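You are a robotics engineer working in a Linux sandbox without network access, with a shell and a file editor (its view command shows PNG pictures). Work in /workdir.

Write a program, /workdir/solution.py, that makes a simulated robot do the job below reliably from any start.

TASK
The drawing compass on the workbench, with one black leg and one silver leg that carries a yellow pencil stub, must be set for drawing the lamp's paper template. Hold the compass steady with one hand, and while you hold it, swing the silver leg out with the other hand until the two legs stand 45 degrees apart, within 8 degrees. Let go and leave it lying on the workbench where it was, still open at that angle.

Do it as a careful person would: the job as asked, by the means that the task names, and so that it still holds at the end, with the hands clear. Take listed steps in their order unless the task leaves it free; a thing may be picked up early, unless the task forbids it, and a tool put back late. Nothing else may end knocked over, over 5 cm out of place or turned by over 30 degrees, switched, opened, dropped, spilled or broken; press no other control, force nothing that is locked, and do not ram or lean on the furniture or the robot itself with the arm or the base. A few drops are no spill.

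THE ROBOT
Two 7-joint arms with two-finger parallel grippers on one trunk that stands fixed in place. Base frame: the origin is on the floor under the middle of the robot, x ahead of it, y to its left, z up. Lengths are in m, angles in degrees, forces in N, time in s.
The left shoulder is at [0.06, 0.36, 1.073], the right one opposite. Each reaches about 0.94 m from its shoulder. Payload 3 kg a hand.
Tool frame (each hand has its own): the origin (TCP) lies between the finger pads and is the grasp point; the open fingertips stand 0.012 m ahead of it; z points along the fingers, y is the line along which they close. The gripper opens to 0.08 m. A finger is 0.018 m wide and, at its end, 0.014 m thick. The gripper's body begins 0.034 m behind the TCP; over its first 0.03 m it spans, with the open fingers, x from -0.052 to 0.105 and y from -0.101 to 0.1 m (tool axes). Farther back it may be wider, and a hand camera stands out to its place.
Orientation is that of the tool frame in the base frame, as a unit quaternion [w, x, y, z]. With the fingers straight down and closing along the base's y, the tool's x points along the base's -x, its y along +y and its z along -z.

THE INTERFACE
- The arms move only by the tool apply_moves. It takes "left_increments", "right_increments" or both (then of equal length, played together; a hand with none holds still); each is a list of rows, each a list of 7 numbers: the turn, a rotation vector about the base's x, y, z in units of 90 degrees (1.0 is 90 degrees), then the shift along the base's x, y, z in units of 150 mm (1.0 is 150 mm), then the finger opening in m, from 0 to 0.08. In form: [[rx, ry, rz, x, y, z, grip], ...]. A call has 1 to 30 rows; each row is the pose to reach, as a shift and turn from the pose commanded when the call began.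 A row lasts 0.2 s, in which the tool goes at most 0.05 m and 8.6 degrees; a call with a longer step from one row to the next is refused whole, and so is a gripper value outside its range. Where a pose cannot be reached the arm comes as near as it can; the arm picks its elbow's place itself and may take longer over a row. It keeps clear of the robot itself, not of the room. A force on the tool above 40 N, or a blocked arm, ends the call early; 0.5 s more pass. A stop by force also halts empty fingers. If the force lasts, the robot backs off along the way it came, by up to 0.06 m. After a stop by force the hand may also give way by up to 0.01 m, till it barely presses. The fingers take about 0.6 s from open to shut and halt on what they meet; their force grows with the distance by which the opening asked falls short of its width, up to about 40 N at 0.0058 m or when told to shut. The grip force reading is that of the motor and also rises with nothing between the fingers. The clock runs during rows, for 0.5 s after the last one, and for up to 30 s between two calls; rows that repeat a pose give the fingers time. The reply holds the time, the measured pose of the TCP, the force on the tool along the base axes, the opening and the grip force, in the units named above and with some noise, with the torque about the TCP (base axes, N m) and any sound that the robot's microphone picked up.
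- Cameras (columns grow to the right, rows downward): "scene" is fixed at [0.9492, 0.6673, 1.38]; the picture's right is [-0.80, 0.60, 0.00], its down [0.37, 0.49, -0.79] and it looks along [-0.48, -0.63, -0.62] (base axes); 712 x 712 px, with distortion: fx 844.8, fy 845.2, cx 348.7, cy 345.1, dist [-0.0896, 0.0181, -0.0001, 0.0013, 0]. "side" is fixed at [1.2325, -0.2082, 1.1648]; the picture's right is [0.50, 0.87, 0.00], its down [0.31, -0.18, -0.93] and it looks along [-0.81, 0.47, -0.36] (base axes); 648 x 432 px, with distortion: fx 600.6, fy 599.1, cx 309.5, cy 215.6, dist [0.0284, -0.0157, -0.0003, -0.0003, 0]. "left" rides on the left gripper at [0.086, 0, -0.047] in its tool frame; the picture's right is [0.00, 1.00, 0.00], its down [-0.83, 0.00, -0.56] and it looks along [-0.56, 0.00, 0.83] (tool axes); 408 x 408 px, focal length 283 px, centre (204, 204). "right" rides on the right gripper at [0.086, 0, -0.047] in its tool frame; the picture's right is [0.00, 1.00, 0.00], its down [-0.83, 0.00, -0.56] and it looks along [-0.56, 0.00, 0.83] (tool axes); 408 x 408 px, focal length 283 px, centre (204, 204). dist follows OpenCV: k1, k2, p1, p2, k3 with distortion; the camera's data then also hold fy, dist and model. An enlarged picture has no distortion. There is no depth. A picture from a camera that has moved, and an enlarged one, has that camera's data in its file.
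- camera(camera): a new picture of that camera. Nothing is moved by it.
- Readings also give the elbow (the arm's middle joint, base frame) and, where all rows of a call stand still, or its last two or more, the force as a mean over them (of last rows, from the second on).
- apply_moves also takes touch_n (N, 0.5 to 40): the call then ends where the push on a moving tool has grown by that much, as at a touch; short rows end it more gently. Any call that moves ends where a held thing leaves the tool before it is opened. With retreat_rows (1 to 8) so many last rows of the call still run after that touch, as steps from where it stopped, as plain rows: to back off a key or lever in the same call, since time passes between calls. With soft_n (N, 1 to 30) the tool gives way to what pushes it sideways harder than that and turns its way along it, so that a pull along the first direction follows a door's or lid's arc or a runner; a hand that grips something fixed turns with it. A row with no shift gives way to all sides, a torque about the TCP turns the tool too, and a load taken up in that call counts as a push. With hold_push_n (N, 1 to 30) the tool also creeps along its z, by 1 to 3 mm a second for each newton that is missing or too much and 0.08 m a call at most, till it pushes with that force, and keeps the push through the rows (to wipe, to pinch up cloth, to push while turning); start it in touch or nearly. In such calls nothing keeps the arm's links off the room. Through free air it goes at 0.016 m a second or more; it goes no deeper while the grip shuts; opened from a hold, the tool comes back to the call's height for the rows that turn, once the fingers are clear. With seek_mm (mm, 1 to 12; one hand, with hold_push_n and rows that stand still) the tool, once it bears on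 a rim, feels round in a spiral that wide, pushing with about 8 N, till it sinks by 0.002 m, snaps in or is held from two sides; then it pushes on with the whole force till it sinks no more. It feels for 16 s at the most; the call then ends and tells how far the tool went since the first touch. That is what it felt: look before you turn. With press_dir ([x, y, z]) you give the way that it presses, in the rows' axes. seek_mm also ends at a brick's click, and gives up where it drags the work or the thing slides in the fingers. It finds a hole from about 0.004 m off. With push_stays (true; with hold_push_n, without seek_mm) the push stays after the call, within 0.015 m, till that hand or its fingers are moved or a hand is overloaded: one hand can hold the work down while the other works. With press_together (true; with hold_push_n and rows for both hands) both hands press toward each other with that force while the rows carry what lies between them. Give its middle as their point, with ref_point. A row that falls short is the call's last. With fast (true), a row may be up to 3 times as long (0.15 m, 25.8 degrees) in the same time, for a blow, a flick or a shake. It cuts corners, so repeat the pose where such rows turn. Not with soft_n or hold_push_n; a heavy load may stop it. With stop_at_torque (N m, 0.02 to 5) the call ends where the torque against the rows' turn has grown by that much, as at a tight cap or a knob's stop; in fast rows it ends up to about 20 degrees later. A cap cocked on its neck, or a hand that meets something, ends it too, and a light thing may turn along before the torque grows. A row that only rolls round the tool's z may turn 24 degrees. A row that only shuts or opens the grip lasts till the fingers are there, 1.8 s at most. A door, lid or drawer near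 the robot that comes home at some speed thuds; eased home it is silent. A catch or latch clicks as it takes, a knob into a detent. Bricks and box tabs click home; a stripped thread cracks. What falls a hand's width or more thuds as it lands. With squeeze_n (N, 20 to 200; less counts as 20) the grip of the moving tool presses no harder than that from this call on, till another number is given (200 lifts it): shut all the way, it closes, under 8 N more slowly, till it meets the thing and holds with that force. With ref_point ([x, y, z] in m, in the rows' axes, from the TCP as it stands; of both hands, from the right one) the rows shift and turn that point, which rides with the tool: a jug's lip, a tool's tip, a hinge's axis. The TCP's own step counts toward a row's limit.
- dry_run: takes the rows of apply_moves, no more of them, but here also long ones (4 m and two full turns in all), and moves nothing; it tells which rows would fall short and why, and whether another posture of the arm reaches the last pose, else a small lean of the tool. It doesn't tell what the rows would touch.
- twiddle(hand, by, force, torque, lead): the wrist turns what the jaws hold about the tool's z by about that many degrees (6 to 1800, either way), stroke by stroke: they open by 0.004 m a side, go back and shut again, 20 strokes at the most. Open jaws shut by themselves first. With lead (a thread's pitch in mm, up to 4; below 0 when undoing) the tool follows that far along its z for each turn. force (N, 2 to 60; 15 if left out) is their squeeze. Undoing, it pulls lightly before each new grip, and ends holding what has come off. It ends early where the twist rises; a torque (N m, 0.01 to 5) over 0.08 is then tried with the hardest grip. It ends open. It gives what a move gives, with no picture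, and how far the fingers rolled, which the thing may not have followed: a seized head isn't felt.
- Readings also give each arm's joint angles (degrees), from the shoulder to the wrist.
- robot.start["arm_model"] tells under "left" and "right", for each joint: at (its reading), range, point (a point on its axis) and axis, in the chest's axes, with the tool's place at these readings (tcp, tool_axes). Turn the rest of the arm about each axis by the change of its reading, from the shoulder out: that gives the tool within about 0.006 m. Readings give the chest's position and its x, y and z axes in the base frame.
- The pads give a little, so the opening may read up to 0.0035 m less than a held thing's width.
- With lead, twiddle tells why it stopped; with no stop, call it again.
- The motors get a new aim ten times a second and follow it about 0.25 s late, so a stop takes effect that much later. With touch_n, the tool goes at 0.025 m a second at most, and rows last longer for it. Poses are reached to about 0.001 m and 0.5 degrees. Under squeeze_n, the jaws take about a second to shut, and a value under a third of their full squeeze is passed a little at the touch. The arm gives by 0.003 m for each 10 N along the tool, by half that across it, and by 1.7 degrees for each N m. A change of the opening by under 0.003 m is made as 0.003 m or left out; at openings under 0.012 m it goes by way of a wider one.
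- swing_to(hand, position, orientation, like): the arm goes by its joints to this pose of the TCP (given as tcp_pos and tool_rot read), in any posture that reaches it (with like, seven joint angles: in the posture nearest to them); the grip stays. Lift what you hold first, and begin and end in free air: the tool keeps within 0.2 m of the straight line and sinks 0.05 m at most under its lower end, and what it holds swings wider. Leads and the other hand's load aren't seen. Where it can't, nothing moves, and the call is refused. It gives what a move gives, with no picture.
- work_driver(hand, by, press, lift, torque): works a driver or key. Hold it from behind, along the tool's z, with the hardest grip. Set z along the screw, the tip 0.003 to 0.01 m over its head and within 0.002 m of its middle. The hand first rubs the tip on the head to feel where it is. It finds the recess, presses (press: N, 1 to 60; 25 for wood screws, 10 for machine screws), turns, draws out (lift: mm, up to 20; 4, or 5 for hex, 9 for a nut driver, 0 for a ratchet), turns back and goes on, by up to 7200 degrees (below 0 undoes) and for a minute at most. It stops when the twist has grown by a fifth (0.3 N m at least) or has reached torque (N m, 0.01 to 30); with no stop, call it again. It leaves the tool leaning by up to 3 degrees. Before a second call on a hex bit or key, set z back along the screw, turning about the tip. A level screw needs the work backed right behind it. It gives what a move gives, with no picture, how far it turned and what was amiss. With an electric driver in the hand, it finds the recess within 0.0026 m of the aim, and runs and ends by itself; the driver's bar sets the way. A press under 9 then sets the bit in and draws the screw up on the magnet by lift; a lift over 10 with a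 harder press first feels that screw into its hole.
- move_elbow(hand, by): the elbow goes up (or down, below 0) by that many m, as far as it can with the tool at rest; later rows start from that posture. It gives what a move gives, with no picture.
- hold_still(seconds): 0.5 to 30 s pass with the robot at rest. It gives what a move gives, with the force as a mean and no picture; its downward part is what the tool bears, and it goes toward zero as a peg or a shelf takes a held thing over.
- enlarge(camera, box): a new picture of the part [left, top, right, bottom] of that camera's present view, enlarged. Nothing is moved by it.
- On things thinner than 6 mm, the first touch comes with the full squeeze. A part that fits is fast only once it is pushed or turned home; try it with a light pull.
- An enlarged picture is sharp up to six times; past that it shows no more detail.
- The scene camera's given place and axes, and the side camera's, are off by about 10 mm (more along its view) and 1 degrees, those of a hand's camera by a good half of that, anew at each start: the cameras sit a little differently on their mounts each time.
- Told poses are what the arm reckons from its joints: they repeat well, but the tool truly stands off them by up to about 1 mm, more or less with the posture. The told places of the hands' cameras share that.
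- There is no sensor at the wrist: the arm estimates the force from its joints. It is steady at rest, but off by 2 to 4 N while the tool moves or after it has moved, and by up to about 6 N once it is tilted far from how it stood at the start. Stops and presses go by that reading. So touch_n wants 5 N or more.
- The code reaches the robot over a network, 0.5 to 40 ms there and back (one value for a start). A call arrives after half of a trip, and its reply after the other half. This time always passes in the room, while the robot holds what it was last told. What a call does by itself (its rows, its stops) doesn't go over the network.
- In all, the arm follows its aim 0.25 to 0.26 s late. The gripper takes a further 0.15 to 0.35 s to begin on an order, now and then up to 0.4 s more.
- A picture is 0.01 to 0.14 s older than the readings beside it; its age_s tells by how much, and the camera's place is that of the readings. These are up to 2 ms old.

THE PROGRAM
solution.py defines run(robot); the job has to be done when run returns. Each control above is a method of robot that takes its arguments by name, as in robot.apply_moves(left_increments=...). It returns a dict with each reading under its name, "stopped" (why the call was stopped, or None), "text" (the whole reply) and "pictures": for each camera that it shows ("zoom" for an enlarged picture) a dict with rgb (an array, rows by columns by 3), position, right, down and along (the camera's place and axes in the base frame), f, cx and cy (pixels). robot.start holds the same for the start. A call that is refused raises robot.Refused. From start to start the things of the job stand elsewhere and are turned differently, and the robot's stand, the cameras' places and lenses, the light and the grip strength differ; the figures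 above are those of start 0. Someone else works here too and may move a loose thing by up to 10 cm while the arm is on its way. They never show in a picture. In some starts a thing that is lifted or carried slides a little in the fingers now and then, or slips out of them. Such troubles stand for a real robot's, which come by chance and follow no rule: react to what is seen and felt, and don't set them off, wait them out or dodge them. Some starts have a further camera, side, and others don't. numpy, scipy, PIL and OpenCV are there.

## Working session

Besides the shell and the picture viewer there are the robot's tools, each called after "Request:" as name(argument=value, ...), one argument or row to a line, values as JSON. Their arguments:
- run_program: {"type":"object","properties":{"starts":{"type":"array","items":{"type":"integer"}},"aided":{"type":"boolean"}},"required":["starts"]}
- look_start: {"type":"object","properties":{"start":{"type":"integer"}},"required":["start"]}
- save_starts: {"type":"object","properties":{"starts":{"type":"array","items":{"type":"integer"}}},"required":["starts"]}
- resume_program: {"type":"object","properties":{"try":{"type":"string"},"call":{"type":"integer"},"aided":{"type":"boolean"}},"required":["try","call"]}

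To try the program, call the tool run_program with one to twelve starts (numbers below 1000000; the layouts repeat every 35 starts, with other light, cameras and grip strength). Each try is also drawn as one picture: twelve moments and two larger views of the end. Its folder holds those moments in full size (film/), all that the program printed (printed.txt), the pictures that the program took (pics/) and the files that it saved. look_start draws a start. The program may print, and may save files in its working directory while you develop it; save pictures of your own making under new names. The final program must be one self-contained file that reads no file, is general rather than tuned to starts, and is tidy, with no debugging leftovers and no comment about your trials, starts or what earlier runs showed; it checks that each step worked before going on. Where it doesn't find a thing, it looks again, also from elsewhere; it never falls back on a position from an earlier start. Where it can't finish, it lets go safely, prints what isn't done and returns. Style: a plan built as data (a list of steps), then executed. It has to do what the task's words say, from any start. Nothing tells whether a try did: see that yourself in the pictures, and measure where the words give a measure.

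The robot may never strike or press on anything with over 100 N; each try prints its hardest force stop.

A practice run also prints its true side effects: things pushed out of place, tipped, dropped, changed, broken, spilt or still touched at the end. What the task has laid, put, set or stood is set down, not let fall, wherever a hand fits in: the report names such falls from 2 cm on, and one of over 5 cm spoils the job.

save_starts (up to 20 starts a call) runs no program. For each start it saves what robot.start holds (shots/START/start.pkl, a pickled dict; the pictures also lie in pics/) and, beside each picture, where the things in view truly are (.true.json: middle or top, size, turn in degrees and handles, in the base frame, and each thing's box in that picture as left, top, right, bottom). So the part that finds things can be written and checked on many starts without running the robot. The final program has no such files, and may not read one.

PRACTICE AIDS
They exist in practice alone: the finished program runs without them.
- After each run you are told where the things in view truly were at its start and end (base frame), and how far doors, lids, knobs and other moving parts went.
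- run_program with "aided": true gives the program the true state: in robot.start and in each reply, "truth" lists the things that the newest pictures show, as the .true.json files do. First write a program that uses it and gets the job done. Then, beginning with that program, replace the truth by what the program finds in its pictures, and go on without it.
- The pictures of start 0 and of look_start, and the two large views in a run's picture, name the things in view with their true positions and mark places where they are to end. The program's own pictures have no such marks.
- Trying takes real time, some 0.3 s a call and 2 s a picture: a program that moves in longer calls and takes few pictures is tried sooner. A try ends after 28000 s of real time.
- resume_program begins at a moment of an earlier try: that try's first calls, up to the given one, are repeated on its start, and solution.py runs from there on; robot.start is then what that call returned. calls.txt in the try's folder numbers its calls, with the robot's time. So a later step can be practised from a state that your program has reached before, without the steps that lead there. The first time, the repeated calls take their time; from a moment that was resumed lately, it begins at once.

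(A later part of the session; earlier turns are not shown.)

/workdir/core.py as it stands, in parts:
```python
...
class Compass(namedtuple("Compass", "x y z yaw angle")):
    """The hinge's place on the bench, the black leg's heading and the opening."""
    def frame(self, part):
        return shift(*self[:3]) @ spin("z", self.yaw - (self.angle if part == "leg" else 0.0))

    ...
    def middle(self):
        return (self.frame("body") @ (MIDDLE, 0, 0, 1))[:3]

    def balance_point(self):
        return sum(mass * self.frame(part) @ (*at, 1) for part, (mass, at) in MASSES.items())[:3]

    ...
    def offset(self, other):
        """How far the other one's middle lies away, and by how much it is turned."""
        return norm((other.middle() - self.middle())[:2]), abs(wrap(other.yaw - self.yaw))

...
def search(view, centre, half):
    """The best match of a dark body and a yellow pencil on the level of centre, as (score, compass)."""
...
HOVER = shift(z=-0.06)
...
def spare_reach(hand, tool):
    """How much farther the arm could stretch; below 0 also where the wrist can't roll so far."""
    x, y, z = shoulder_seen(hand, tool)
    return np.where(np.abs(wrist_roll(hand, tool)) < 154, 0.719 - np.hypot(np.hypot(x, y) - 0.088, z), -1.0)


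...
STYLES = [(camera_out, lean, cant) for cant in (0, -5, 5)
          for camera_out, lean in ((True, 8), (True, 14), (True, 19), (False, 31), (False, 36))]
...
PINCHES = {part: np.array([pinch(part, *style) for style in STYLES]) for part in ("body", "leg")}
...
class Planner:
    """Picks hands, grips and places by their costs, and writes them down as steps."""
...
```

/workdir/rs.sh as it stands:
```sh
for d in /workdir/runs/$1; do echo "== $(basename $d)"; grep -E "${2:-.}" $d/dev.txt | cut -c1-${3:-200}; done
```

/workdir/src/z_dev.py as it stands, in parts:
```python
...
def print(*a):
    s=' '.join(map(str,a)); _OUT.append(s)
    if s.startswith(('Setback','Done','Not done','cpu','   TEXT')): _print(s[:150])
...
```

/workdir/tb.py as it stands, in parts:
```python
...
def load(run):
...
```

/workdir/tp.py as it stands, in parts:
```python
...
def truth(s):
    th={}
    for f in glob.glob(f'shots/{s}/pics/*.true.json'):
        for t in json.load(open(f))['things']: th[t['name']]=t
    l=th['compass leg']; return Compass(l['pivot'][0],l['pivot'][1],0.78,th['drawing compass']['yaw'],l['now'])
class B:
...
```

```bash
cd /workdir && sh rs.sh '019_start248' '.' 260 | head -50; sh rs.sh '019_start213' '.' 260; sh rs.sh '019_start178' '.' 260; ls runs/019_start248/film
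```

```text
== 019_start248
    fit 1 score 0.93 guess [-0.4, 1.5, -3.5, -0.2, 0.4] -> [2.6, -2.0, 3.1, -0.4, 0.1]
survey (0.854 -0.021 257 12) err [1.1, -0.2, -0.2, -0.3, 0.3] edge 0.831 0.0 inside 0.014 things 9982 t 43.9
plan [('catch', 'r:leg:out19'), ('carry', 'r:leg:out19', '(0.914 -0.081 247 12)'), ('leave', 'right')]
    fit 1 score 0.73 guess [1.1, -0.2, -0.2, -0.3, 0.3] -> [1.2, -0.0, -1.1, -0.1, -0.6]
    feel -0.8
    shut 0.0057
  catch r:leg:out19 t=60.8 w=0.0241,0.0057 g=0.0,43.9 Mz=0.09,0.1 true=(0.855 -0.020 -102 12) err=[1.2, -0.0, -1.1, -1.1, -0.6]
    lead 11.4 t=62.0 w=0.0241,0.0057 g=0.0,44.1 Mz=0.09,-0.09 true=(0.855 -0.020 -102 12) err=[1.2, -0.0, 8.9, -1.1, -0.6]
  slide r:leg:out19 (0.914 -0.081 247 12) t=66.4 w=0.0241,0.0057 g=0.1,44.3 Mz=0.17,-0.05 true=(0.916 -0.081 -112 12) err=[1.1, -0.6, 8.9, -1.3, -0.6]
  carry r:leg:out19 (0.914 -0.081 247 12) t=68.5 w=0.0241,0.0057 g=0.0,43.9 Mz=0.18,0.0 true=(0.916 -0.081 -112 12) err=[1.1, -0.6, -1.1, -1.3, -0.6]
  leave right t=77.8 w=0.0241,0.0235 g=0.1,0.1 Mz=0.26,-0.05 true=(0.915 -0.080 -113 12) err=[1.1, -0.5, -1.1, -0.3, -0.6]
    fit 1 score 0.97 guess [-0.1, 0.6, -3.5, 0.1, -0.2] -> [1.1, -0.3, -1.3, -0.1, 0.1]
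survey (0.915 -0.081 247 12) err [0.5, 0.2, -2.4, 0.0, -0.0] edge 0.831 0.0 inside 0.077 things 9419 t 101.2
plan [('take', 'r:leg:out19'), ('slide', 'r:leg:out19', '(0.835 -0.001 277 12)'), ('take', 'l:body:out14'), ('swing', 'r:leg:out19'), ('leave', 'left'), ('slide', 'r:leg:out19', '(0.878 -0.021 257 45)'), ('leave', 'right')]
    fit 1 score 0.84 guess [0.5, 0.2, -2.4, 0.0, -0.0] -> [-0.3, 0.2, -2.4, 0.0, 0.1]
    feel 1.3
    fit 1 score 0.83 guess [-0.3, 0.2, -1.1, 0.0, 0.1] -> [1.8, -0.3, -1.1, -0.2, -0.2]
    shut 0.0057
  take r:leg:out19 t=129.0 w=0.0241,0.0057 g=0.0,43.7 Mz=0.03,0.05 true=(0.915 -0.080 -113 12) err=[1.8, -0.3, -1.1, -0.2, -0.2]
  slide r:leg:out19 (0.835 -0.001 277 12) t=135.6 w=0.0241,0.0057 g=0.1,43.8 Mz=0.03,0.03 true=(0.835 0.001 -83 12) err=[1.8, -0.6, -1.1, 0.0, -0.2]
    fit 1 score 0.49 guess [1.8, -0.6, -1.1, 0.0, -0.2] -> [2.0, -1.2, -1.1, 1.1, 0.6]
    feel 1.6
    shut 0.0055
  take l:body:out14 t=151.4 w=0.0055,0.0057 g=43.8,44.2 Mz=-0.21,0.24 true=(0.836 -0.001 -82 12) err=[-0.0, -0.9, -1.1, 0.1, 0.6]
    lead 24.6 t=153.6 w=0.0055,0.0059 g=43.9,43.9 Mz=-0.43,0.85 true=(0.834 0.002 -84 18) err=[2.4, 7.0, -1.1, 2.1, 6.1]
    lead 32.6 t=155.7 w=0.0055,0.0059 g=43.9,43.8 Mz=-0.3,0.78 true=(0.835 0.002 -84 26) err=[3.4, 6.0, -1.1, 2.1, 6.1]
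    lead 40.6 t=157.9 w=0.0055,0.0059 g=43.8,44.2 Mz=-0.38,0.68 true=(0.834 0.002 -84 35) err=[4.7, 6.8, -1.1, 2.1, 5.6]
    lead 48.6 t=160.1 w=0.0055,0.0057 g=44.2,43.9 Mz=-0.25,0.66 true=(0.835 0.002 -84 43) err=[5.7, 5.5, -1.1, 2.1, 5.5]
    lead 43.6 t=162.3 w=0.0053,0.0057 g=44.0,44.3 Mz=-0.18,-0.03 true=(0.836 -0.001 -82 43) err=[-0.0, -0.9, -1.1, 0.1, 0.4]
   stopped: stopped in row 3 (right hand): the held thing left the tool; the commanded pose is now the measured one
   TEXT ['heard: thud, thud']
  leave left t=170.8 w=0.0153,0.0 g=0.0,32.6 Mz=0.11,0.03 true=(0.742 0.223 79 55) err=[-101.5, -117.6, -1.1, -160.9, -11.0]
Setback: the compass has slipped out of the fingers.
retreat [('leave', 'right')]
  leave right t=183.9 w=0.0153,0.0149 g=0.0,0.1 Mz=0.15,0.14 true=(0.742 0.223 79 55) err=[-110.3, -181.9, -1.1, 177.7, -11.0]
    fit 1 score 0.39 guess [-264.4, -126.2, -6.2, 61.3, 0.8] -> [-256.8, -120.2, 2.7, 62.3, 2.0]
    fit 1 score 0.5 guess [442.2, -8.2, -21.4, 10.0, -48.6] -> [434.5, 0.2, -12.2, 9.6, -51.0]
survey (0.821 0.653 89 5) err [438.4, -4.0, -16.8, 9.8, -49.8] edge 0.778 0.0 inside 0.049 things 6959 t 308.5
plan [('take', 'l:body:out14'), ('slide', 'l:body:out14', '(0.881 0.673 9 5)'), ('leave', 'left')]
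    fit 1 score 0.03 guess [438.4, -4.0, -16.8, 9.8, -49.8] -> [430.4, -9.0, -16.8, 10.9, -49.4]
Setback: the compass isn't where it should be.
retreat [('leave', 'left')]
  leave left t=327.7 w=0.0235,0.0798 g=0.0,0.1 Mz=0.0,-0.03 true=(0.742 0.223 79 55) err=[438.4, -4.0, -16.8, 9.8, -49.8]
    fit 1 score 0.4 guess [634.1, 43.5, -12.0, 75.2, 15.2] -> [639.6, 39.3, -18.8, 74.9, 14.3]
    fit 1 score 0.38 guess [-265.2, -127.7, -7.1, 58.9, -2.4] -> [-264.3, -127.7, -6.0, 59.7, -0.9]
    fit 1 score 0.55 guess [-163.2, -114.8, -19.2, 9.9, -50.6] -> [-164.1, -112.1, -13.9, 9.5, -52.0]
survey (0.813 0.041 89 3) err [-163.7, -113.5, -16.5, 9.7, -51.3] edge 0.772 0.0 inside 0.047 things 8966 t 451.8
plan [('take', 'l:leg:out19'), ('slide', 'l:leg:out19', '(0.733 -0.019 139 3)'), ('take', 'r:body:out8'), ('swing', 'l:leg:out19'), ('leave', 'right'), ('slide', 'l:leg:out19', '(0.862 -0.005 265 45)'), ('leave', 'left')]
    fit 1 score 0.03 guess [-163.7, -113.5, -16.5, 9.7, -51.3] -> [-169.8, -120.0, -16.5, 9.3, -52.5]
== 019_start213
    fit 1 score 0.83 guess [-2.5, -0.5, -4.4, 0.5, 0.4] -> [1.3, -3.6, 2.3, 0.3, 0.1]
survey (0.853 -0.019 257 12) err [-0.6, -2.0, -1.1, 0.4, 0.2] edge 0.83 0.0 inside 0.014 things 6041 t 43.5
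plan [('catch', 'r:leg:out19'), ('carry', 'r:leg:out19', '(0.913 -0.099 247 12)'), ('leave', 'right')]
    fit 1 score 0.64 guess [-0.6, -2.0, -1.1, 0.4, 0.2] -> [-0.5, -1.4, -0.2, 0.9, -0.6]
    feel 0.3
    shut 0.0057
  catch r:leg:out19 t=60.4 w=0.0243,0.0057 g=0.0,34.7 Mz=0.04,0.0 true=(0.855 -0.019 -102 12) err=[0.4, -1.2, -0.2, -0.1, -0.6]
   stopped: stopped in row 2 (right hand): the held thing left the tool; the commanded pose is now the measured one
Setback: the right hand didn't arrive (stopped in row 2 (right hand): the held thing left the tool; the commanded pose is now the measured one).
retreat [('leave', 'right')]
  leave right t=70.5 w=0.0243,0.0148 g=0.0,0.0 Mz=0.06,0.0 true=(0.854 -0.019 -102 12) err=[0.2, -0.2, -0.2, -0.1, -0.6]
    fit 1 score 0.88 guess [-2.1, -1.7, -3.9, 0.2, 0.3] -> [2.2, -5.1, 3.8, 0.1, 0.0]
survey (0.851 -0.019 258 12) err [0.1, -3.4, -0.1, 0.2, 0.1] edge 0.828 0.0 inside 0.014 things 6145 t 94.7
plan [('catch', 'r:leg:out14'), ('carry', 'r:leg:out14', '(0.911 -0.099 248 12)'), ('leave', 'right')]
    fit 1 score 0.6 guess [0.1, -3.4, -0.1, 0.2, 0.1] -> [0.1, -2.8, 0.6, 0.8, -0.8]
    feel -0.9
    shut 0.0057
  catch r:leg:out14 t=111.5 w=0.0243,0.0057 g=0.1,35.0 Mz=0.05,-0.05 true=(0.854 -0.020 -101 12) err=[-0.1, -1.8, 0.6, -0.2, -0.8]
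    lead 11.2 t=112.6 w=0.0243,0.0057 g=0.0,34.9 Mz=0.05,-0.12 true=(0.854 -0.019 -101 12) err=[0.9, -1.6, 10.6, -0.2, -0.8]
  slide r:leg:out14 (0.911 -0.099 248 12) t=117.5 w=0.0243,0.0057 g=0.0,34.6 Mz=0.05,0.09 true=(0.913 -0.098 -111 12) err=[1.1, -0.3, 10.6, -0.8, -0.8]
  carry r:leg:out14 (0.911 -0.099 248 12) t=119.3 w=0.0243,0.0057 g=0.0,34.9 Mz=0.05,0.19 true=(0.913 -0.098 -111 12) err=[1.1, -0.3, 0.6, -0.8, -0.8]
  leave right t=128.2 w=0.0243,0.0236 g=0.0,0.0 Mz=-0.02,0.03 true=(0.913 -0.098 -111 12) err=[1.1, -0.3, 0.6, -0.8, -0.8]
    fit 1 score 0.94 guess [-3.3, -1.5, -5.4, 0.9, -0.3] -> [-0.6, -3.6, -1.1, 0.7, 0.1]
survey (0.912 -0.096 250 12) err [-1.9, -2.5, -3.2, 0.8, -0.1] edge 0.83 0.0 inside 0.073 things 6676 t 151.8
plan [('take', 'r:leg:out19'), ('slide', 'r:leg:out19', '(0.832 0.044 270 12)'), ('take', 'l:body:out14'), ('swing', 'r:leg:out19'), ('leave', 'left'), ('slide', 'r:leg:out19', '(0.877 -0.019 257 45)'), ('leave', 'right')]
    fit 1 score 0.82 guess [-1.9, -2.5, -3.2, 0.8, -0.1] -> [-4.6, -0.4, -3.2, 1.2, 0.5]
    feel 3.6
    fit 1 score 0.72 guess [-4.6, -0.4, 0.3, 1.2, 0.5] -> [1.3, -2.5, 0.3, 1.0, -0.4]
    shut 0.0057
  take r:leg:out19 t=180.0 w=0.0243,0.0057 g=0.0,34.6 Mz=-0.09,-0.09 true=(0.911 -0.096 -110 12) err=[2.4, 0.0, 0.3, -0.0, -0.4]
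  slide r:leg:out19 (0.832 0.044 270 12) t=188.1 w=0.0243,0.0057 g=0.1,34.9 Mz=-0.06,0.03 true=(0.831 0.046 -90 12) err=[2.1, 0.7, 0.3, -0.2, -0.4]
    fit 1 score 0.57 guess [2.1, 0.7, 0.3, -0.2, -0.4] -> [0.3, -1.9, 0.3, -0.3, -0.4]
    feel 0.1
    shut 0.0053
  take l:body:out14 t=204.1 w=0.0053,0.0057 g=35.1,34.6 Mz=0.03,0.13 true=(0.830 0.045 -90 12) err=[-0.7, -0.9, 0.3, -0.3, -0.4]
    lead 23.6 t=206.2 w=0.0057,0.0068 g=35.1,35.5 Mz=-0.61,0.69 true=(0.824 0.049 -94 14) err=[1.2, 9.5, 0.3, 3.7, 9.9]
    lead 32.3 t=208.3 w=0.0061,0.0072 g=35.2,35.0 Mz=-0.5,0.61 true=(0.825 0.050 -94 22) err=[3.4, 10.1, 0.3, 3.7, 10.4]
    lead 42.0 t=210.4 w=0.0061,0.0076 g=35.2,35.0 Mz=-0.56,0.67 true=(0.826 0.051 -94 30) err=[6.4, 12.5, 0.3, 3.7, 11.8]
    lead 50.0 t=212.6 w=0.0057,0.0072 g=35.2,35.9 Mz=-0.49,0.64 true=(0.826 0.051 -94 39) err=[8.2, 12.1, 0.3, 3.7, 11.4]
    lead 54.2 t=214.7 w=0.0057,0.0072 g=34.9,34.9 Mz=-0.46,0.73 true=(0.828 0.051 -93 43) err=[9.4, 10.6, 0.3, 2.7, 11.0]
    lead 45.0 t=216.9 w=0.0053,0.0057 g=34.9,35.5 Mz=-0.12,0.14 true=(0.828 0.046 -91 43) err=[-0.7, 0.1, 0.3, 0.7, 1.7]
  leave left t=226.3 w=0.0156,0.0057 g=0.0,35.1 Mz=0.06,0.01 true=(0.828 0.046 -92 43) err=[-0.7, -0.9, 0.3, 1.7, 1.7]
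  slide r:leg:out19 (0.877 -0.019 257 45) t=230.6 w=0.0156,0.0057 g=0.0,35.3 Mz=0.07,0.06 true=(0.877 -0.021 -104 43) err=[-1.8, -1.3, 0.3, 1.4, 1.7]
  leave right t=239.6 w=0.0156,0.0148 g=0.0,0.2 Mz=-0.06,0.0 true=(0.877 -0.020 -104 43) err=[-0.8, -1.1, 0.3, 1.4, 1.7]
    fit 1 score 0.89 guess [-3.0, -0.6, -6.4, 0.1, 0.9] -> [1.8, -4.6, 2.1, -0.2, -0.5]
survey (0.874 -0.019 256 44) err [-0.6, -2.6, -2.1, -0.1, 0.2] edge 0.829 0.0 inside 0.025 things 6256 t 256.1
plan []
Done: the compass lies in its place, open at 44 degrees.
cpu 71
== 019_start178
    fit 1 score 0.8 guess [-3.9, 1.0, -1.2, 0.2, 0.2] -> [-2.0, 0.1, 1.8, 0.0, 0.0]
survey (0.856 -0.017 257 12) err [-2.9, 0.5, 0.3, 0.1, 0.1] edge 0.831 0.0 inside 0.015 things 7994 t 43.2
plan [('catch', 'r:leg:out19'), ('carry', 'r:leg:out19', '(0.916 -0.097 247 12)'), ('leave', 'right')]
    fit 1 score 0.62 guess [-2.9, 0.5, 0.3, 0.1, 0.1] -> [-3.0, 0.2, -0.8, 0.2, -0.3]
    feel 0.8
    shut 0.0056
  catch r:leg:out19 t=59.9 w=0.0238,0.0056 g=0.0,39.9 Mz=0.12,-0.05 true=(0.855 -0.020 -103 12) err=[-2.7, -0.8, -0.8, 0.2, -0.3]
    lead 11.7 t=61.0 w=0.0238,0.0056 g=0.0,39.5 Mz=0.13,-0.07 true=(0.854 -0.020 -103 12) err=[-3.0, 0.2, 9.2, 0.2, -0.3]
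  slide r:leg:out19 (0.916 -0.097 247 12) t=65.9 w=0.0238,0.0056 g=0.0,39.8 Mz=0.13,-0.15 true=(0.915 -0.100 -112 12) err=[-2.5, 0.8, 9.2, -0.9, -0.3]
  carry r:leg:out19 (0.916 -0.097 247 12) t=67.8 w=0.0238,0.0056 g=0.3,39.7 Mz=0.14,0.03 true=(0.915 -0.100 -112 12) err=[-2.5, 0.8, -0.8, -0.9, -0.3]
  leave right t=77.0 w=0.0238,0.0238 g=0.1,0.2 Mz=0.17,0.01 true=(0.914 -0.099 -113 12) err=[-2.5, 0.8, -0.8, 0.1, -0.3]
    fit 1 score 0.95 guess [-4.2, 0.0, -1.5, 0.6, -0.2] -> [-2.5, -0.1, 0.5, 0.5, 0.0]
survey (0.916 -0.097 248 12) err [-3.3, -0.0, -0.5, 0.6, -0.1] edge 0.834 0.0 inside 0.075 things 7029 t 100.4
plan [('take', 'r:leg:out19'), ('slide', 'r:leg:out19', '(0.836 0.003 278 12)'), ('take', 'l:body:out14'), ('swing', 'r:leg:out19'), ('leave', 'left'), ('slide', 'r:leg:out19', '(0.880 -0.017 257 45)'), ('leave', 'right')]
    fit 1 score 0.75 guess [-3.3, -0.0, -0.5, 0.6, -0.1] -> [-1.2, -0.6, -0.5, 0.8, -0.0]
    feel 1.0
    fit 1 score 0.74 guess [-1.2, -0.6, 0.5, 0.8, -0.0] -> [0.3, -1.2, 0.5, 0.8, -0.5]
    shut 0.0059
  take r:leg:out19 t=127.6 w=0.0238,0.0059 g=0.1,40.6 Mz=-0.12,0.01 true=(0.915 -0.099 -112 12) err=[1.2, -0.9, 0.5, -0.2, -0.5]
  slide r:leg:out19 (0.836 0.003 278 12) t=135.2 w=0.0238,0.0059 g=0.2,40.3 Mz=-0.11,0.06 true=(0.836 0.004 -82 12) err=[0.4, -0.2, 0.5, -0.4, -0.5]
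    fit 1 score 0.43 guess [1.4, -0.4, 0.5, -0.4, -0.5] -> [0.2, -1.3, 0.5, 0.4, 0.2]
    feel -0.0
    shut 0.0053
  take l:body:out14 t=151.4 w=0.0053,0.0059 g=39.8,40.2 Mz=0.06,0.14 true=(0.836 0.004 -81 12) err=[-0.6, -0.1, 0.5, -0.6, 0.2]
    lead 24.2 t=153.5 w=0.0053,0.0063 g=40.0,39.8 Mz=-0.44,0.75 true=(0.833 0.007 -84 18) err=[1.7, 7.8, 0.5, 2.4, 6.7]
    lead 32.2 t=155.6 w=0.0053,0.0059 g=40.0,39.1 Mz=-0.37,0.56 true=(0.833 0.007 -84 26) err=[2.8, 7.8, 0.5, 2.4, 6.2]
    lead 40.2 t=157.7 w=0.0053,0.0059 g=39.8,40.1 Mz=-0.32,0.74 true=(0.834 0.007 -83 34) err=[4.1, 7.6, 0.5, 1.4, 6.0]
    lead 48.2 t=159.8 w=0.0053,0.0059 g=40.5,39.8 Mz=-0.22,0.61 true=(0.834 0.007 -83 42) err=[5.2, 7.2, 0.5, 1.4, 5.9]
    lead 50.0 t=162.0 w=0.0053,0.0059 g=40.0,40.3 Mz=-0.25,0.63 true=(0.834 0.007 -83 44) err=[5.4, 7.2, 0.5, 1.4, 5.7]
    lead 45.0 t=164.1 w=0.0053,0.0056 g=39.6,39.8 Mz=-0.11,-0.05 true=(0.834 0.004 -82 44) err=[-0.5, 0.9, 0.5, 0.4, 0.7]
  leave left t=173.2 w=0.0152,0.0056 g=0.1,40.4 Mz=0.16,-0.03 true=(0.834 0.004 -83 44) err=[-0.6, -0.1, 0.5, 1.4, 0.7]
  slide r:leg:out19 (0.880 -0.017 257 45) t=177.2 w=0.0152,0.0056 g=0.0,40.1 Mz=0.13,0.06 true=(0.879 -0.017 -104 44) err=[0.2, 0.2, 0.5, 1.1, 0.7]
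  leave right t=186.3 w=0.0152,0.0155 g=0.1,0.0 Mz=0.1,-0.16 true=(0.879 -0.017 -104 44) err=[0.2, 0.2, 0.5, 1.1, 0.7]
    fit 1 score 0.92 guess [-4.1, 0.9, -1.8, 0.5, 0.7] -> [-0.9, -1.6, 3.8, 0.3, -0.8]
survey (0.879 -0.015 256 44) err [-2.5, -0.3, 1.0, 0.4, -0.0] edge 0.831 0.0 inside 0.028 things 7491 t 202.9
plan []
Done: the compass lies in its place, open at 44 degrees.
cpu 55
00_0s.png
01_44s.png
02_101s.png
03_160s.png
04_229s.png
05_322s.png
06_491s.png
07_682s.png
08_831s.png
09_962s.png
10_1136s.png
11_1272s.png
```

View /workdir/runs/019_start248/film.png

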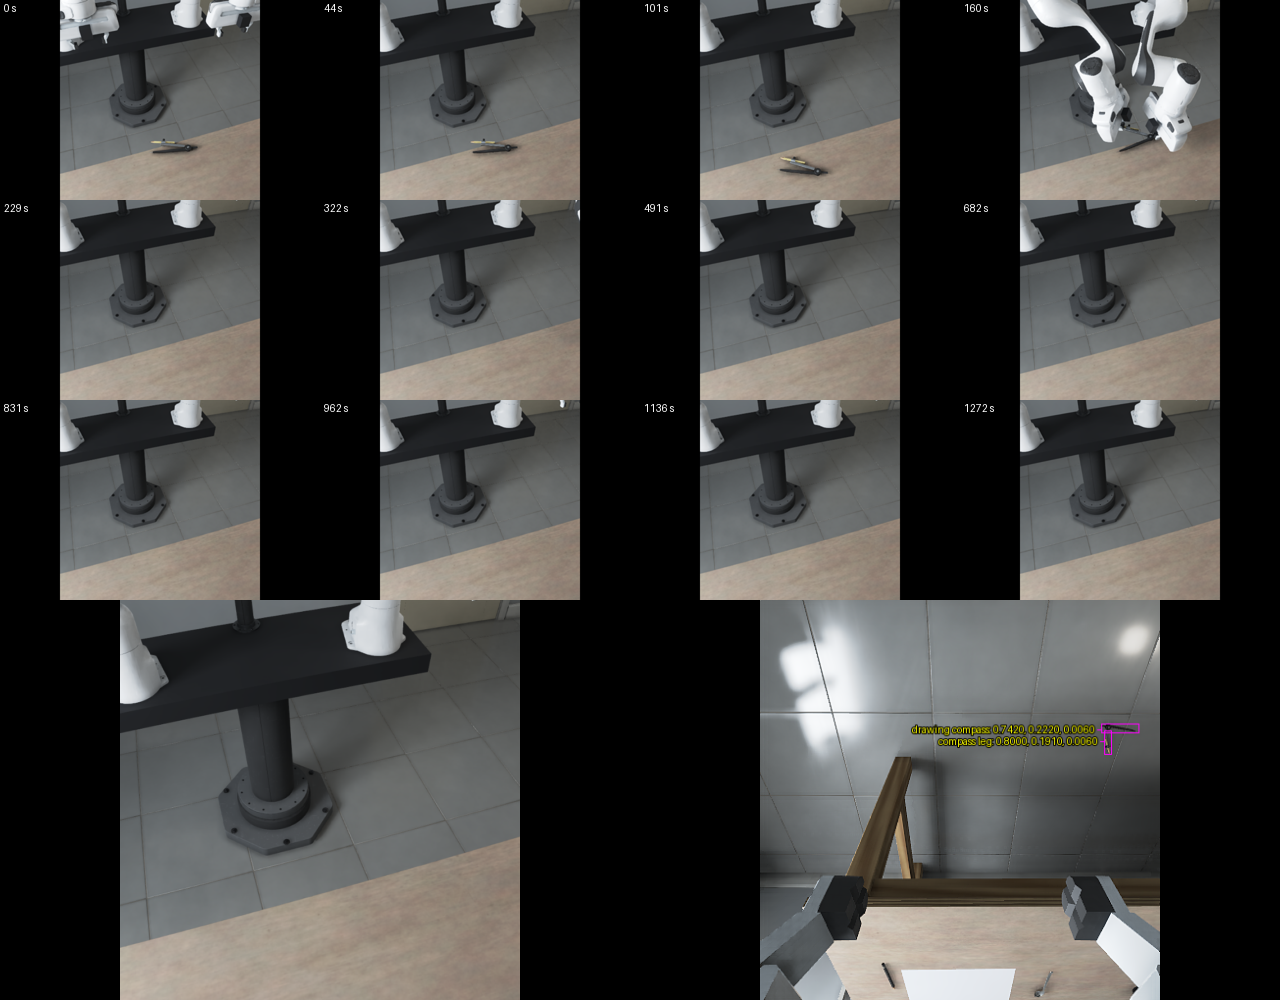

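```bash
cd /workdir && awk '$2>160 && $2<186' runs/019_start248/calls.txt; cat tp.py; sh rs.sh '016_start108' 'Setback|stopped|plan|retreat|survey|catch|carry|take|slide' 200
```

```text
65 160.1 s apply_moves
66 160.2 s dry_run
67 162.3 s apply_moves
68 163.5 s apply_moves
69 165.7 s apply_moves
70 170.8 s apply_moves
71 170.9 s dry_run
72 174.6 s apply_moves
73 176.6 s apply_moves
74 178.9 s apply_moves
75 183.9 s apply_moves
import json,glob,time,sys,pickle
from core import *
def truth(s):
    th={}
    for f in glob.glob(f'shots/{s}/pics/*.true.json'):
        for t in json.load(open(f))['things']: th[t['name']]=t
    l=th['compass leg']; return Compass(l['pivot'][0],l['pivot'][1],0.78,th['drawing compass']['yaw'],l['now'])
class B:
    def __init__(s,e): s.e=e
    def inside(s,p): return np.asarray(p)[...,0]-s.e
    def crowding(s,P): return np.zeros(P.shape[:-2])
def g(x):
    if isinstance(x,Grip): return f"{x.hand[0]}:{x.part}:{'out' if STYLES[x.style][0] else 'in'}{STYLES[x.style][1]}{'c%d'%STYLES[x.style][2] if STYLES[x.style][2] else ''}"
    if isinstance(x,Compass): return '(%.0f %.0f %.0f)'%(*(x.middle()-c.middle())[:2]*1e3,x.yaw-c.yaw)
    return x[0]
EDGE={3:0.832,4:0.688,8:0.63,5:0.637,30:0.637,10:0.584}
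if __name__=='__main__':
  for s in map(int,sys.argv[1:]):
    c=home=truth(s); rest=home
    for rnd in range(5):
        t=time.time(); P=Planner(B(EDGE.get(s,0.58)),cur if rnd else c,home,[]); cur=P.compass
        far,turn=rest.offset(cur)
        if abs(cur.angle-45)>5:
            pl=P.opening(); pl=pl if pl.steps else P.fetching()
        elif far>0.012 or turn>8: pl=P.moving(P.homes())
        else: break
        st=pl.steps
        if st is None: print(s,'NONE',round(time.time()-t,1)); break
        print(s,np.round(c.middle()[:2],2),c.yaw,*[x[0]+' '+g(x[-1]) for x in st],'cost',round(pl.cost),'t',round(time.time()-t,1),flush=True)
        rest=pl.rest or home
        for x in st:
            if x[0] in('slide','carry'): cur=x[-1]._replace(angle=cur.angle)
            if x[0]=='swing': cur=cur._replace(angle=45.)
== 016_start108
survey (0.852 -0.021 257 12) err [0.9, -2.1, 6.9, -0.0, 0.0] edge 0.831 0.0 inside 0.013 things 8221 t 40.1
plan [('catch', 'r:leg:out19'), ('carry', 'r:leg:out19', '(0.912 -0.081 247 12)'), ('leave', 'right')]
  catch r:leg:out19 t=59.9 w=0.0236,0.0056 g=0.1,41.4 Mz=0.03,0.19 true=(0.855 -0.020 -102 12) err=[1.0, -1.5, 3.2, -0.8, -1.2]
   stopped: stopped in row 5 (right hand): the held thing left the tool; the commanded pose is now the measured one
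Setback: the right hand didn't arrive (stopped in row 5 (right hand): the held thing left the tool; the commanded pose is now the measured one).
retreat [('leave', 'right')]
survey (0.855 -0.027 259 12) err [0.5, -2.3, 5.6, -0.4, -0.0] edge 0.832 0.0 inside 0.014 things 7968 t 94.5
plan [('catch', 'r:leg:out14'), ('carry', 'r:leg:out14', '(0.915 -0.127 249 12)'), ('leave', 'right')]
  catch r:leg:out14 t=111.9 w=0.0236,0.0056 g=0.1,40.6 Mz=-0.02,-0.09 true=(0.857 -0.027 -101 12) err=[0.5, -0.7, 1.3, -0.1, -0.9]
   stopped: stopped in row 18 (right hand): the held thing left the tool; the commanded pose is now the measured one
Setback: the right hand didn't arrive (stopped in row 18 (right hand): the held thing left the tool; the commanded pose is now the measured one).
retreat [('leave', 'right')]
survey (0.896 -0.090 257 12) err [-2.2, -0.2, 1.6, 0.4, 0.1] edge 0.833 0.0 inside 0.054 things 8158 t 148.7
plan [('take', 'r:leg:out19'), ('slide', 'r:leg:out19', '(0.836 0.010 277 12)'), ('take', 'l:body:out14'), ('swing', 'r:leg:out19'), ('leave', 'left'), ('slide', 'r:leg:out19', '(0.876 -0.021 257 45)'
  take r:leg:out19 t=176.7 w=0.0236,0.0058 g=0.1,41.0 Mz=-0.04,-0.06 true=(0.896 -0.091 -103 12) err=[-0.6, -1.2, 0.0, 0.6, -0.2]
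  slide r:leg:out19 (0.836 0.010 277 12) t=182.8 w=0.0236,0.0058 g=0.1,40.6 Mz=-0.07,0.18 true=(0.836 0.009 -83 12) err=[-1.1, -0.5, 0.0, 0.4, -0.2]
  take l:body:out14 t=199.4 w=0.0052,0.0058 g=41.5,40.6 Mz=-0.17,-0.01 true=(0.837 0.007 -83 12) err=[0.1, 0.3, 0.0, 1.5, 0.6]
  slide r:leg:out19 (0.876 -0.021 257 45) t=229.8 w=0.0152,0.0056 g=0.1,40.9 Mz=0.04,-0.1 true=(0.878 -0.017 -101 48) err=[4.4, 0.6, 0.0, -2.0, -2.6]
survey (0.875 -0.017 259 47) err [1.3, -3.1, 6.9, -0.0, -0.9] edge 0.832 0.0 inside 0.021 things 7719 t 255.7
plan []
```

```bash
cd /workdir && cat > tx.py <<'E'
import re,glob,sys
from core import *
def comp(t):
    x,y,yaw,a=map(float,t.split()); c=Compass(0,0,0.78,yaw,a); m=c.middle(); return c._replace(x=x-m[0],y=y-m[1])
for run in sorted(glob.glob('runs/'+sys.argv[1])):
    row=[];edge=None
    for l in open(run+'/dev.txt'):
        if l.startswith('survey'):
            if edge is None: edge=float(re.search(r'edge (\S+)',l)[1])
            row.append('S%.0f'%(1e3*float(re.search(r'inside (\S+)',l)[1])))
        m=re.search(r'true=\(([^)]*)\)',l)
        if m and l.split()[0] in('slide','leave','take','catch'):
            row.append('%s%.0f'%(l.split()[0][0],1e3*(comp(m[1]).balance_point()[0]-edge)))
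    if min(int(r[1:]) for r in row)<40: print(run[5:],int(run.split('start')[1])%35,edge,*row[:22])
E
python tx.py '01[6789]_*'
```

```text
016_start108 3 0.831 S13 c15 l18 S14 c17 l55 S54 t56 s-6 t-5 l-21 s25 l25 S21
016_start143 3 0.832 S13 c14 s76 l76 S77 t76 s-8 t-8 l-24 s24 l24 S24
016_start38 3 0.83 S10 c13 s75 l75 S74 t73 s-11 t-10 l-25 s23 l23 S17
016_start40 5 0.635 S33 t33 t33 l13 s22 l22 S25
016_start73 3 0.833 S15 c13 s76 l77 S76 t76 s-6 t-5 l-22 s25 l25 S23
017_start47 12 0.63 S87 t92 s44 t45 l26 s40 l41 S40 t42 s77 l77 S73
019_start178 3 0.831 S15 c15 s77 l76 S75 t77 s-6 t-6 l-23 s28 l28 S28
019_start213 3 0.83 S14 c16 l15 S14 c15 s75 l75 S73 t73 s-10 t-11 l-26 s28 l28 S25
019_start248 3 0.831 S14 c15 s78 l77 S77 t77 s-7 t-6 l-66 l-66 S49 l-66 S47 l-66 S39 l-66 S47 l-66 S43 l-66 S50 l-66
```

```bash
cd /workdir && cat > ty.py <<'E'
from tp import *
c=truth(3); P=Planner(B(0.832),c,c,[])
def best(angle,stems,pencils,margin):
    out=[]
    for yaw in np.arange(-110,-40,2.):
      for y in np.arange(0.0,0.12,0.01):
        for x in np.arange(0.90,0.80,-0.002):
            w=Compass(x,y,0.78,yaw,angle)
            def sp(h,p,S):
                T=w.frame(p)@PINCHES[p][S]; return np.minimum(spare_reach(h,T),spare_reach(h,T@HOVER)).max()
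            if sp('left','body',stems)>margin and sp('right','leg',pencils)>margin:
                out.append((round(w.balance_point()[0]-0.832,4),round(x,3),round(y,3),yaw)); break
    return sorted(out)[::-1][:3]
print(STYLES)
for name,a,s,p in (('14/19',12,[1],[2]),('19/19',12,[2],[2]),('14/in31',12,[1],[3]),('14/8c',12,[1],[5,10]),('14/14c',12,[1],[6,11]),('14/19c',12,[1],[7,12]),('open 14/19',45,[1],[2])):
    print(name,best(a,s,p,0.003))
E
python ty.py
```

```text
[(True, 8, 0), (True, 14, 0), (True, 19, 0), (False, 31, 0), (False, 36, 0), (True, 8, -5), (True, 14, -5), (True, 19, -5), (False, 31, -5), (False, 36, -5), (True, 8, 5), (True, 14, 5), (True, 19, 5), (False, 31, 5), (False, 36, 5)]
14/19 [(np.float64(-0.0009), np.float64(0.832), np.float64(0.04), np.float64(-78.0)), (np.float64(-0.0014), np.float64(0.838), np.float64(0.09), np.float64(-86.0)), (np.float64(-0.0018), np.float64(0.836), np.float64(0.08), np.float64(-84.0))]
19/19 [(np.float64(0.0022), np.float64(0.84), np.float64(0.07), np.float64(-84.0)), (np.float64(0.0014), np.float64(0.836), np.float64(0.04), np.float64(-80.0)), (np.float64(0.0011), np.float64(0.834), np.float64(0.03), np.float64(-78.0))]
14/in31 [(np.float64(0.0038), np.float64(0.84), np.float64(0.08), np.float64(-82.0)), (np.float64(0.0026), np.float64(0.842), np.float64(0.11), np.float64(-86.0)), (np.float64(0.0022), np.float64(0.84), np.float64(0.1), np.float64(-84.0))]
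14/8c [(np.float64(0.0035), np.float64(0.83), np.float64(0.02), np.float64(-70.0)), (np.float64(0.0031), np.float64(0.828), np.float64(0.01), np.float64(-68.0)), (np.float64(0.0027), np.float64(0.834), np.float64(0.05), np.float64(-76.0))]
14/14c [(np.float64(0.0051), np.float64(0.838), np.float64(0.06), np.float64(-78.0)), (np.float64(0.0047), np.float64(0.836), np.float64(0.05), np.float64(-76.0)), (np.float64(0.0043), np.float64(0.834), np.float64(0.04), np.float64(-74.0))]
14/19c [(np.float64(0.0063), np.float64(0.836), np.float64(0.04), np.float64(-74.0)), (np.float64(0.0059), np.float64(0.834), np.float64(0.03), np.float64(-72.0)), (np.float64(0.0058), np.float64(0.842), np.float64(0.09), np.float64(-82.0))]
open 14/19 [(np.float64(0.0235), np.float64(0.86), np.float64(0.08), np.float64(-60.0)), (np.float64(0.0229), np.float64(0.858), np.float64(0.07), np.float64(-58.0)), (np.float64(0.0226), np.float64(0.862), np.float64(0.1), np.float64(-64.0))]
```

```bash
cd /workdir && cat > tf.py <<'E'
import pickle,glob,sys
from core import *
T=[];F=[]
for run in sorted(glob.glob('runs/01[46789]_*')):
    L=pickle.load(open(run+'/log.pkl','rb'))
    for i,x in enumerate(L):
        if x[0]=='pic' and x[1]=='zoom' and x[3]:
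            t=Compass(*x[3]); r=max((L[j][4],L[j][5]) for j in range(i-3,i) if L[j][0]=='fit'); c=L[i+1]
            (T if t.offset(Compass(*r[1]))[0]<0.03 else F).append((round(r[0],2),round(c[4],2),round(r[1][2],3),round(r[1][4]),run[5:]))
print(len(T),sorted(T)[:12]); print(len(F),sorted(F)[::-1][:15])
E
python tf.py | sed 's/np.float64//g'
```

```text
131 [((0.46), (0.69), (0.783), 10, '016_start41'), ((0.48), (0.79), (0.777), 12, '017_start54'), ((0.49), (0.55), (0.78), 12, '017_start47'), ((0.5), (0.75), (0.776), 12, '017_start46'), ((0.51), (0.82), (0.778), 14, '019_start68'), ((0.51), (0.85), (0.776), 49, '014_start5'), ((0.51), (0.89), (0.769), 13, '016_start38'), ((0.52), (0.83), (0.776), 12, '019_start213'), ((0.53), (0.75), (0.777), 12, '014_start5'), ((0.53), (0.77), (0.775), 44, '017_start44'), ((0.53), (0.77), (0.78), 12, '018_start59'), ((0.54), (0.88), (0.776), 12, '019_start213')]
27 [((0.44), (0.55), (0.761), 4, '019_start248'), ((0.41), (0.56), (0.765), 4, '014_start73'), ((0.41), (0.51), (0.767), 55, '014_start73'), ((0.4), (0.54), (0.772), 4, '019_start248'), ((0.4), (0.38), (0.769), 55, '014_start73'), ((0.4), (0.38), (0.768), 54, '014_start73'), ((0.39), (0.55), (0.764), 4, '014_start73'), ((0.39), (0.48), (0.755), 7, '019_start248'), ((0.39), (0.39), (0.774), 55, '019_start248'), ((0.39), (0.38), (0.77), 55, '014_start73'), ((0.38), (0.57), (0.763), 5, '019_start248'), ((0.38), (0.37), (0.771), 56, '019_start248'), ((0.38), (0.37), (0.768), 55, '014_start73'), ((0.37), (0.38), (0.773), 55, '019_start248'), ((0.36), (0.4), (0.771), 56, '019_start248')]
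```

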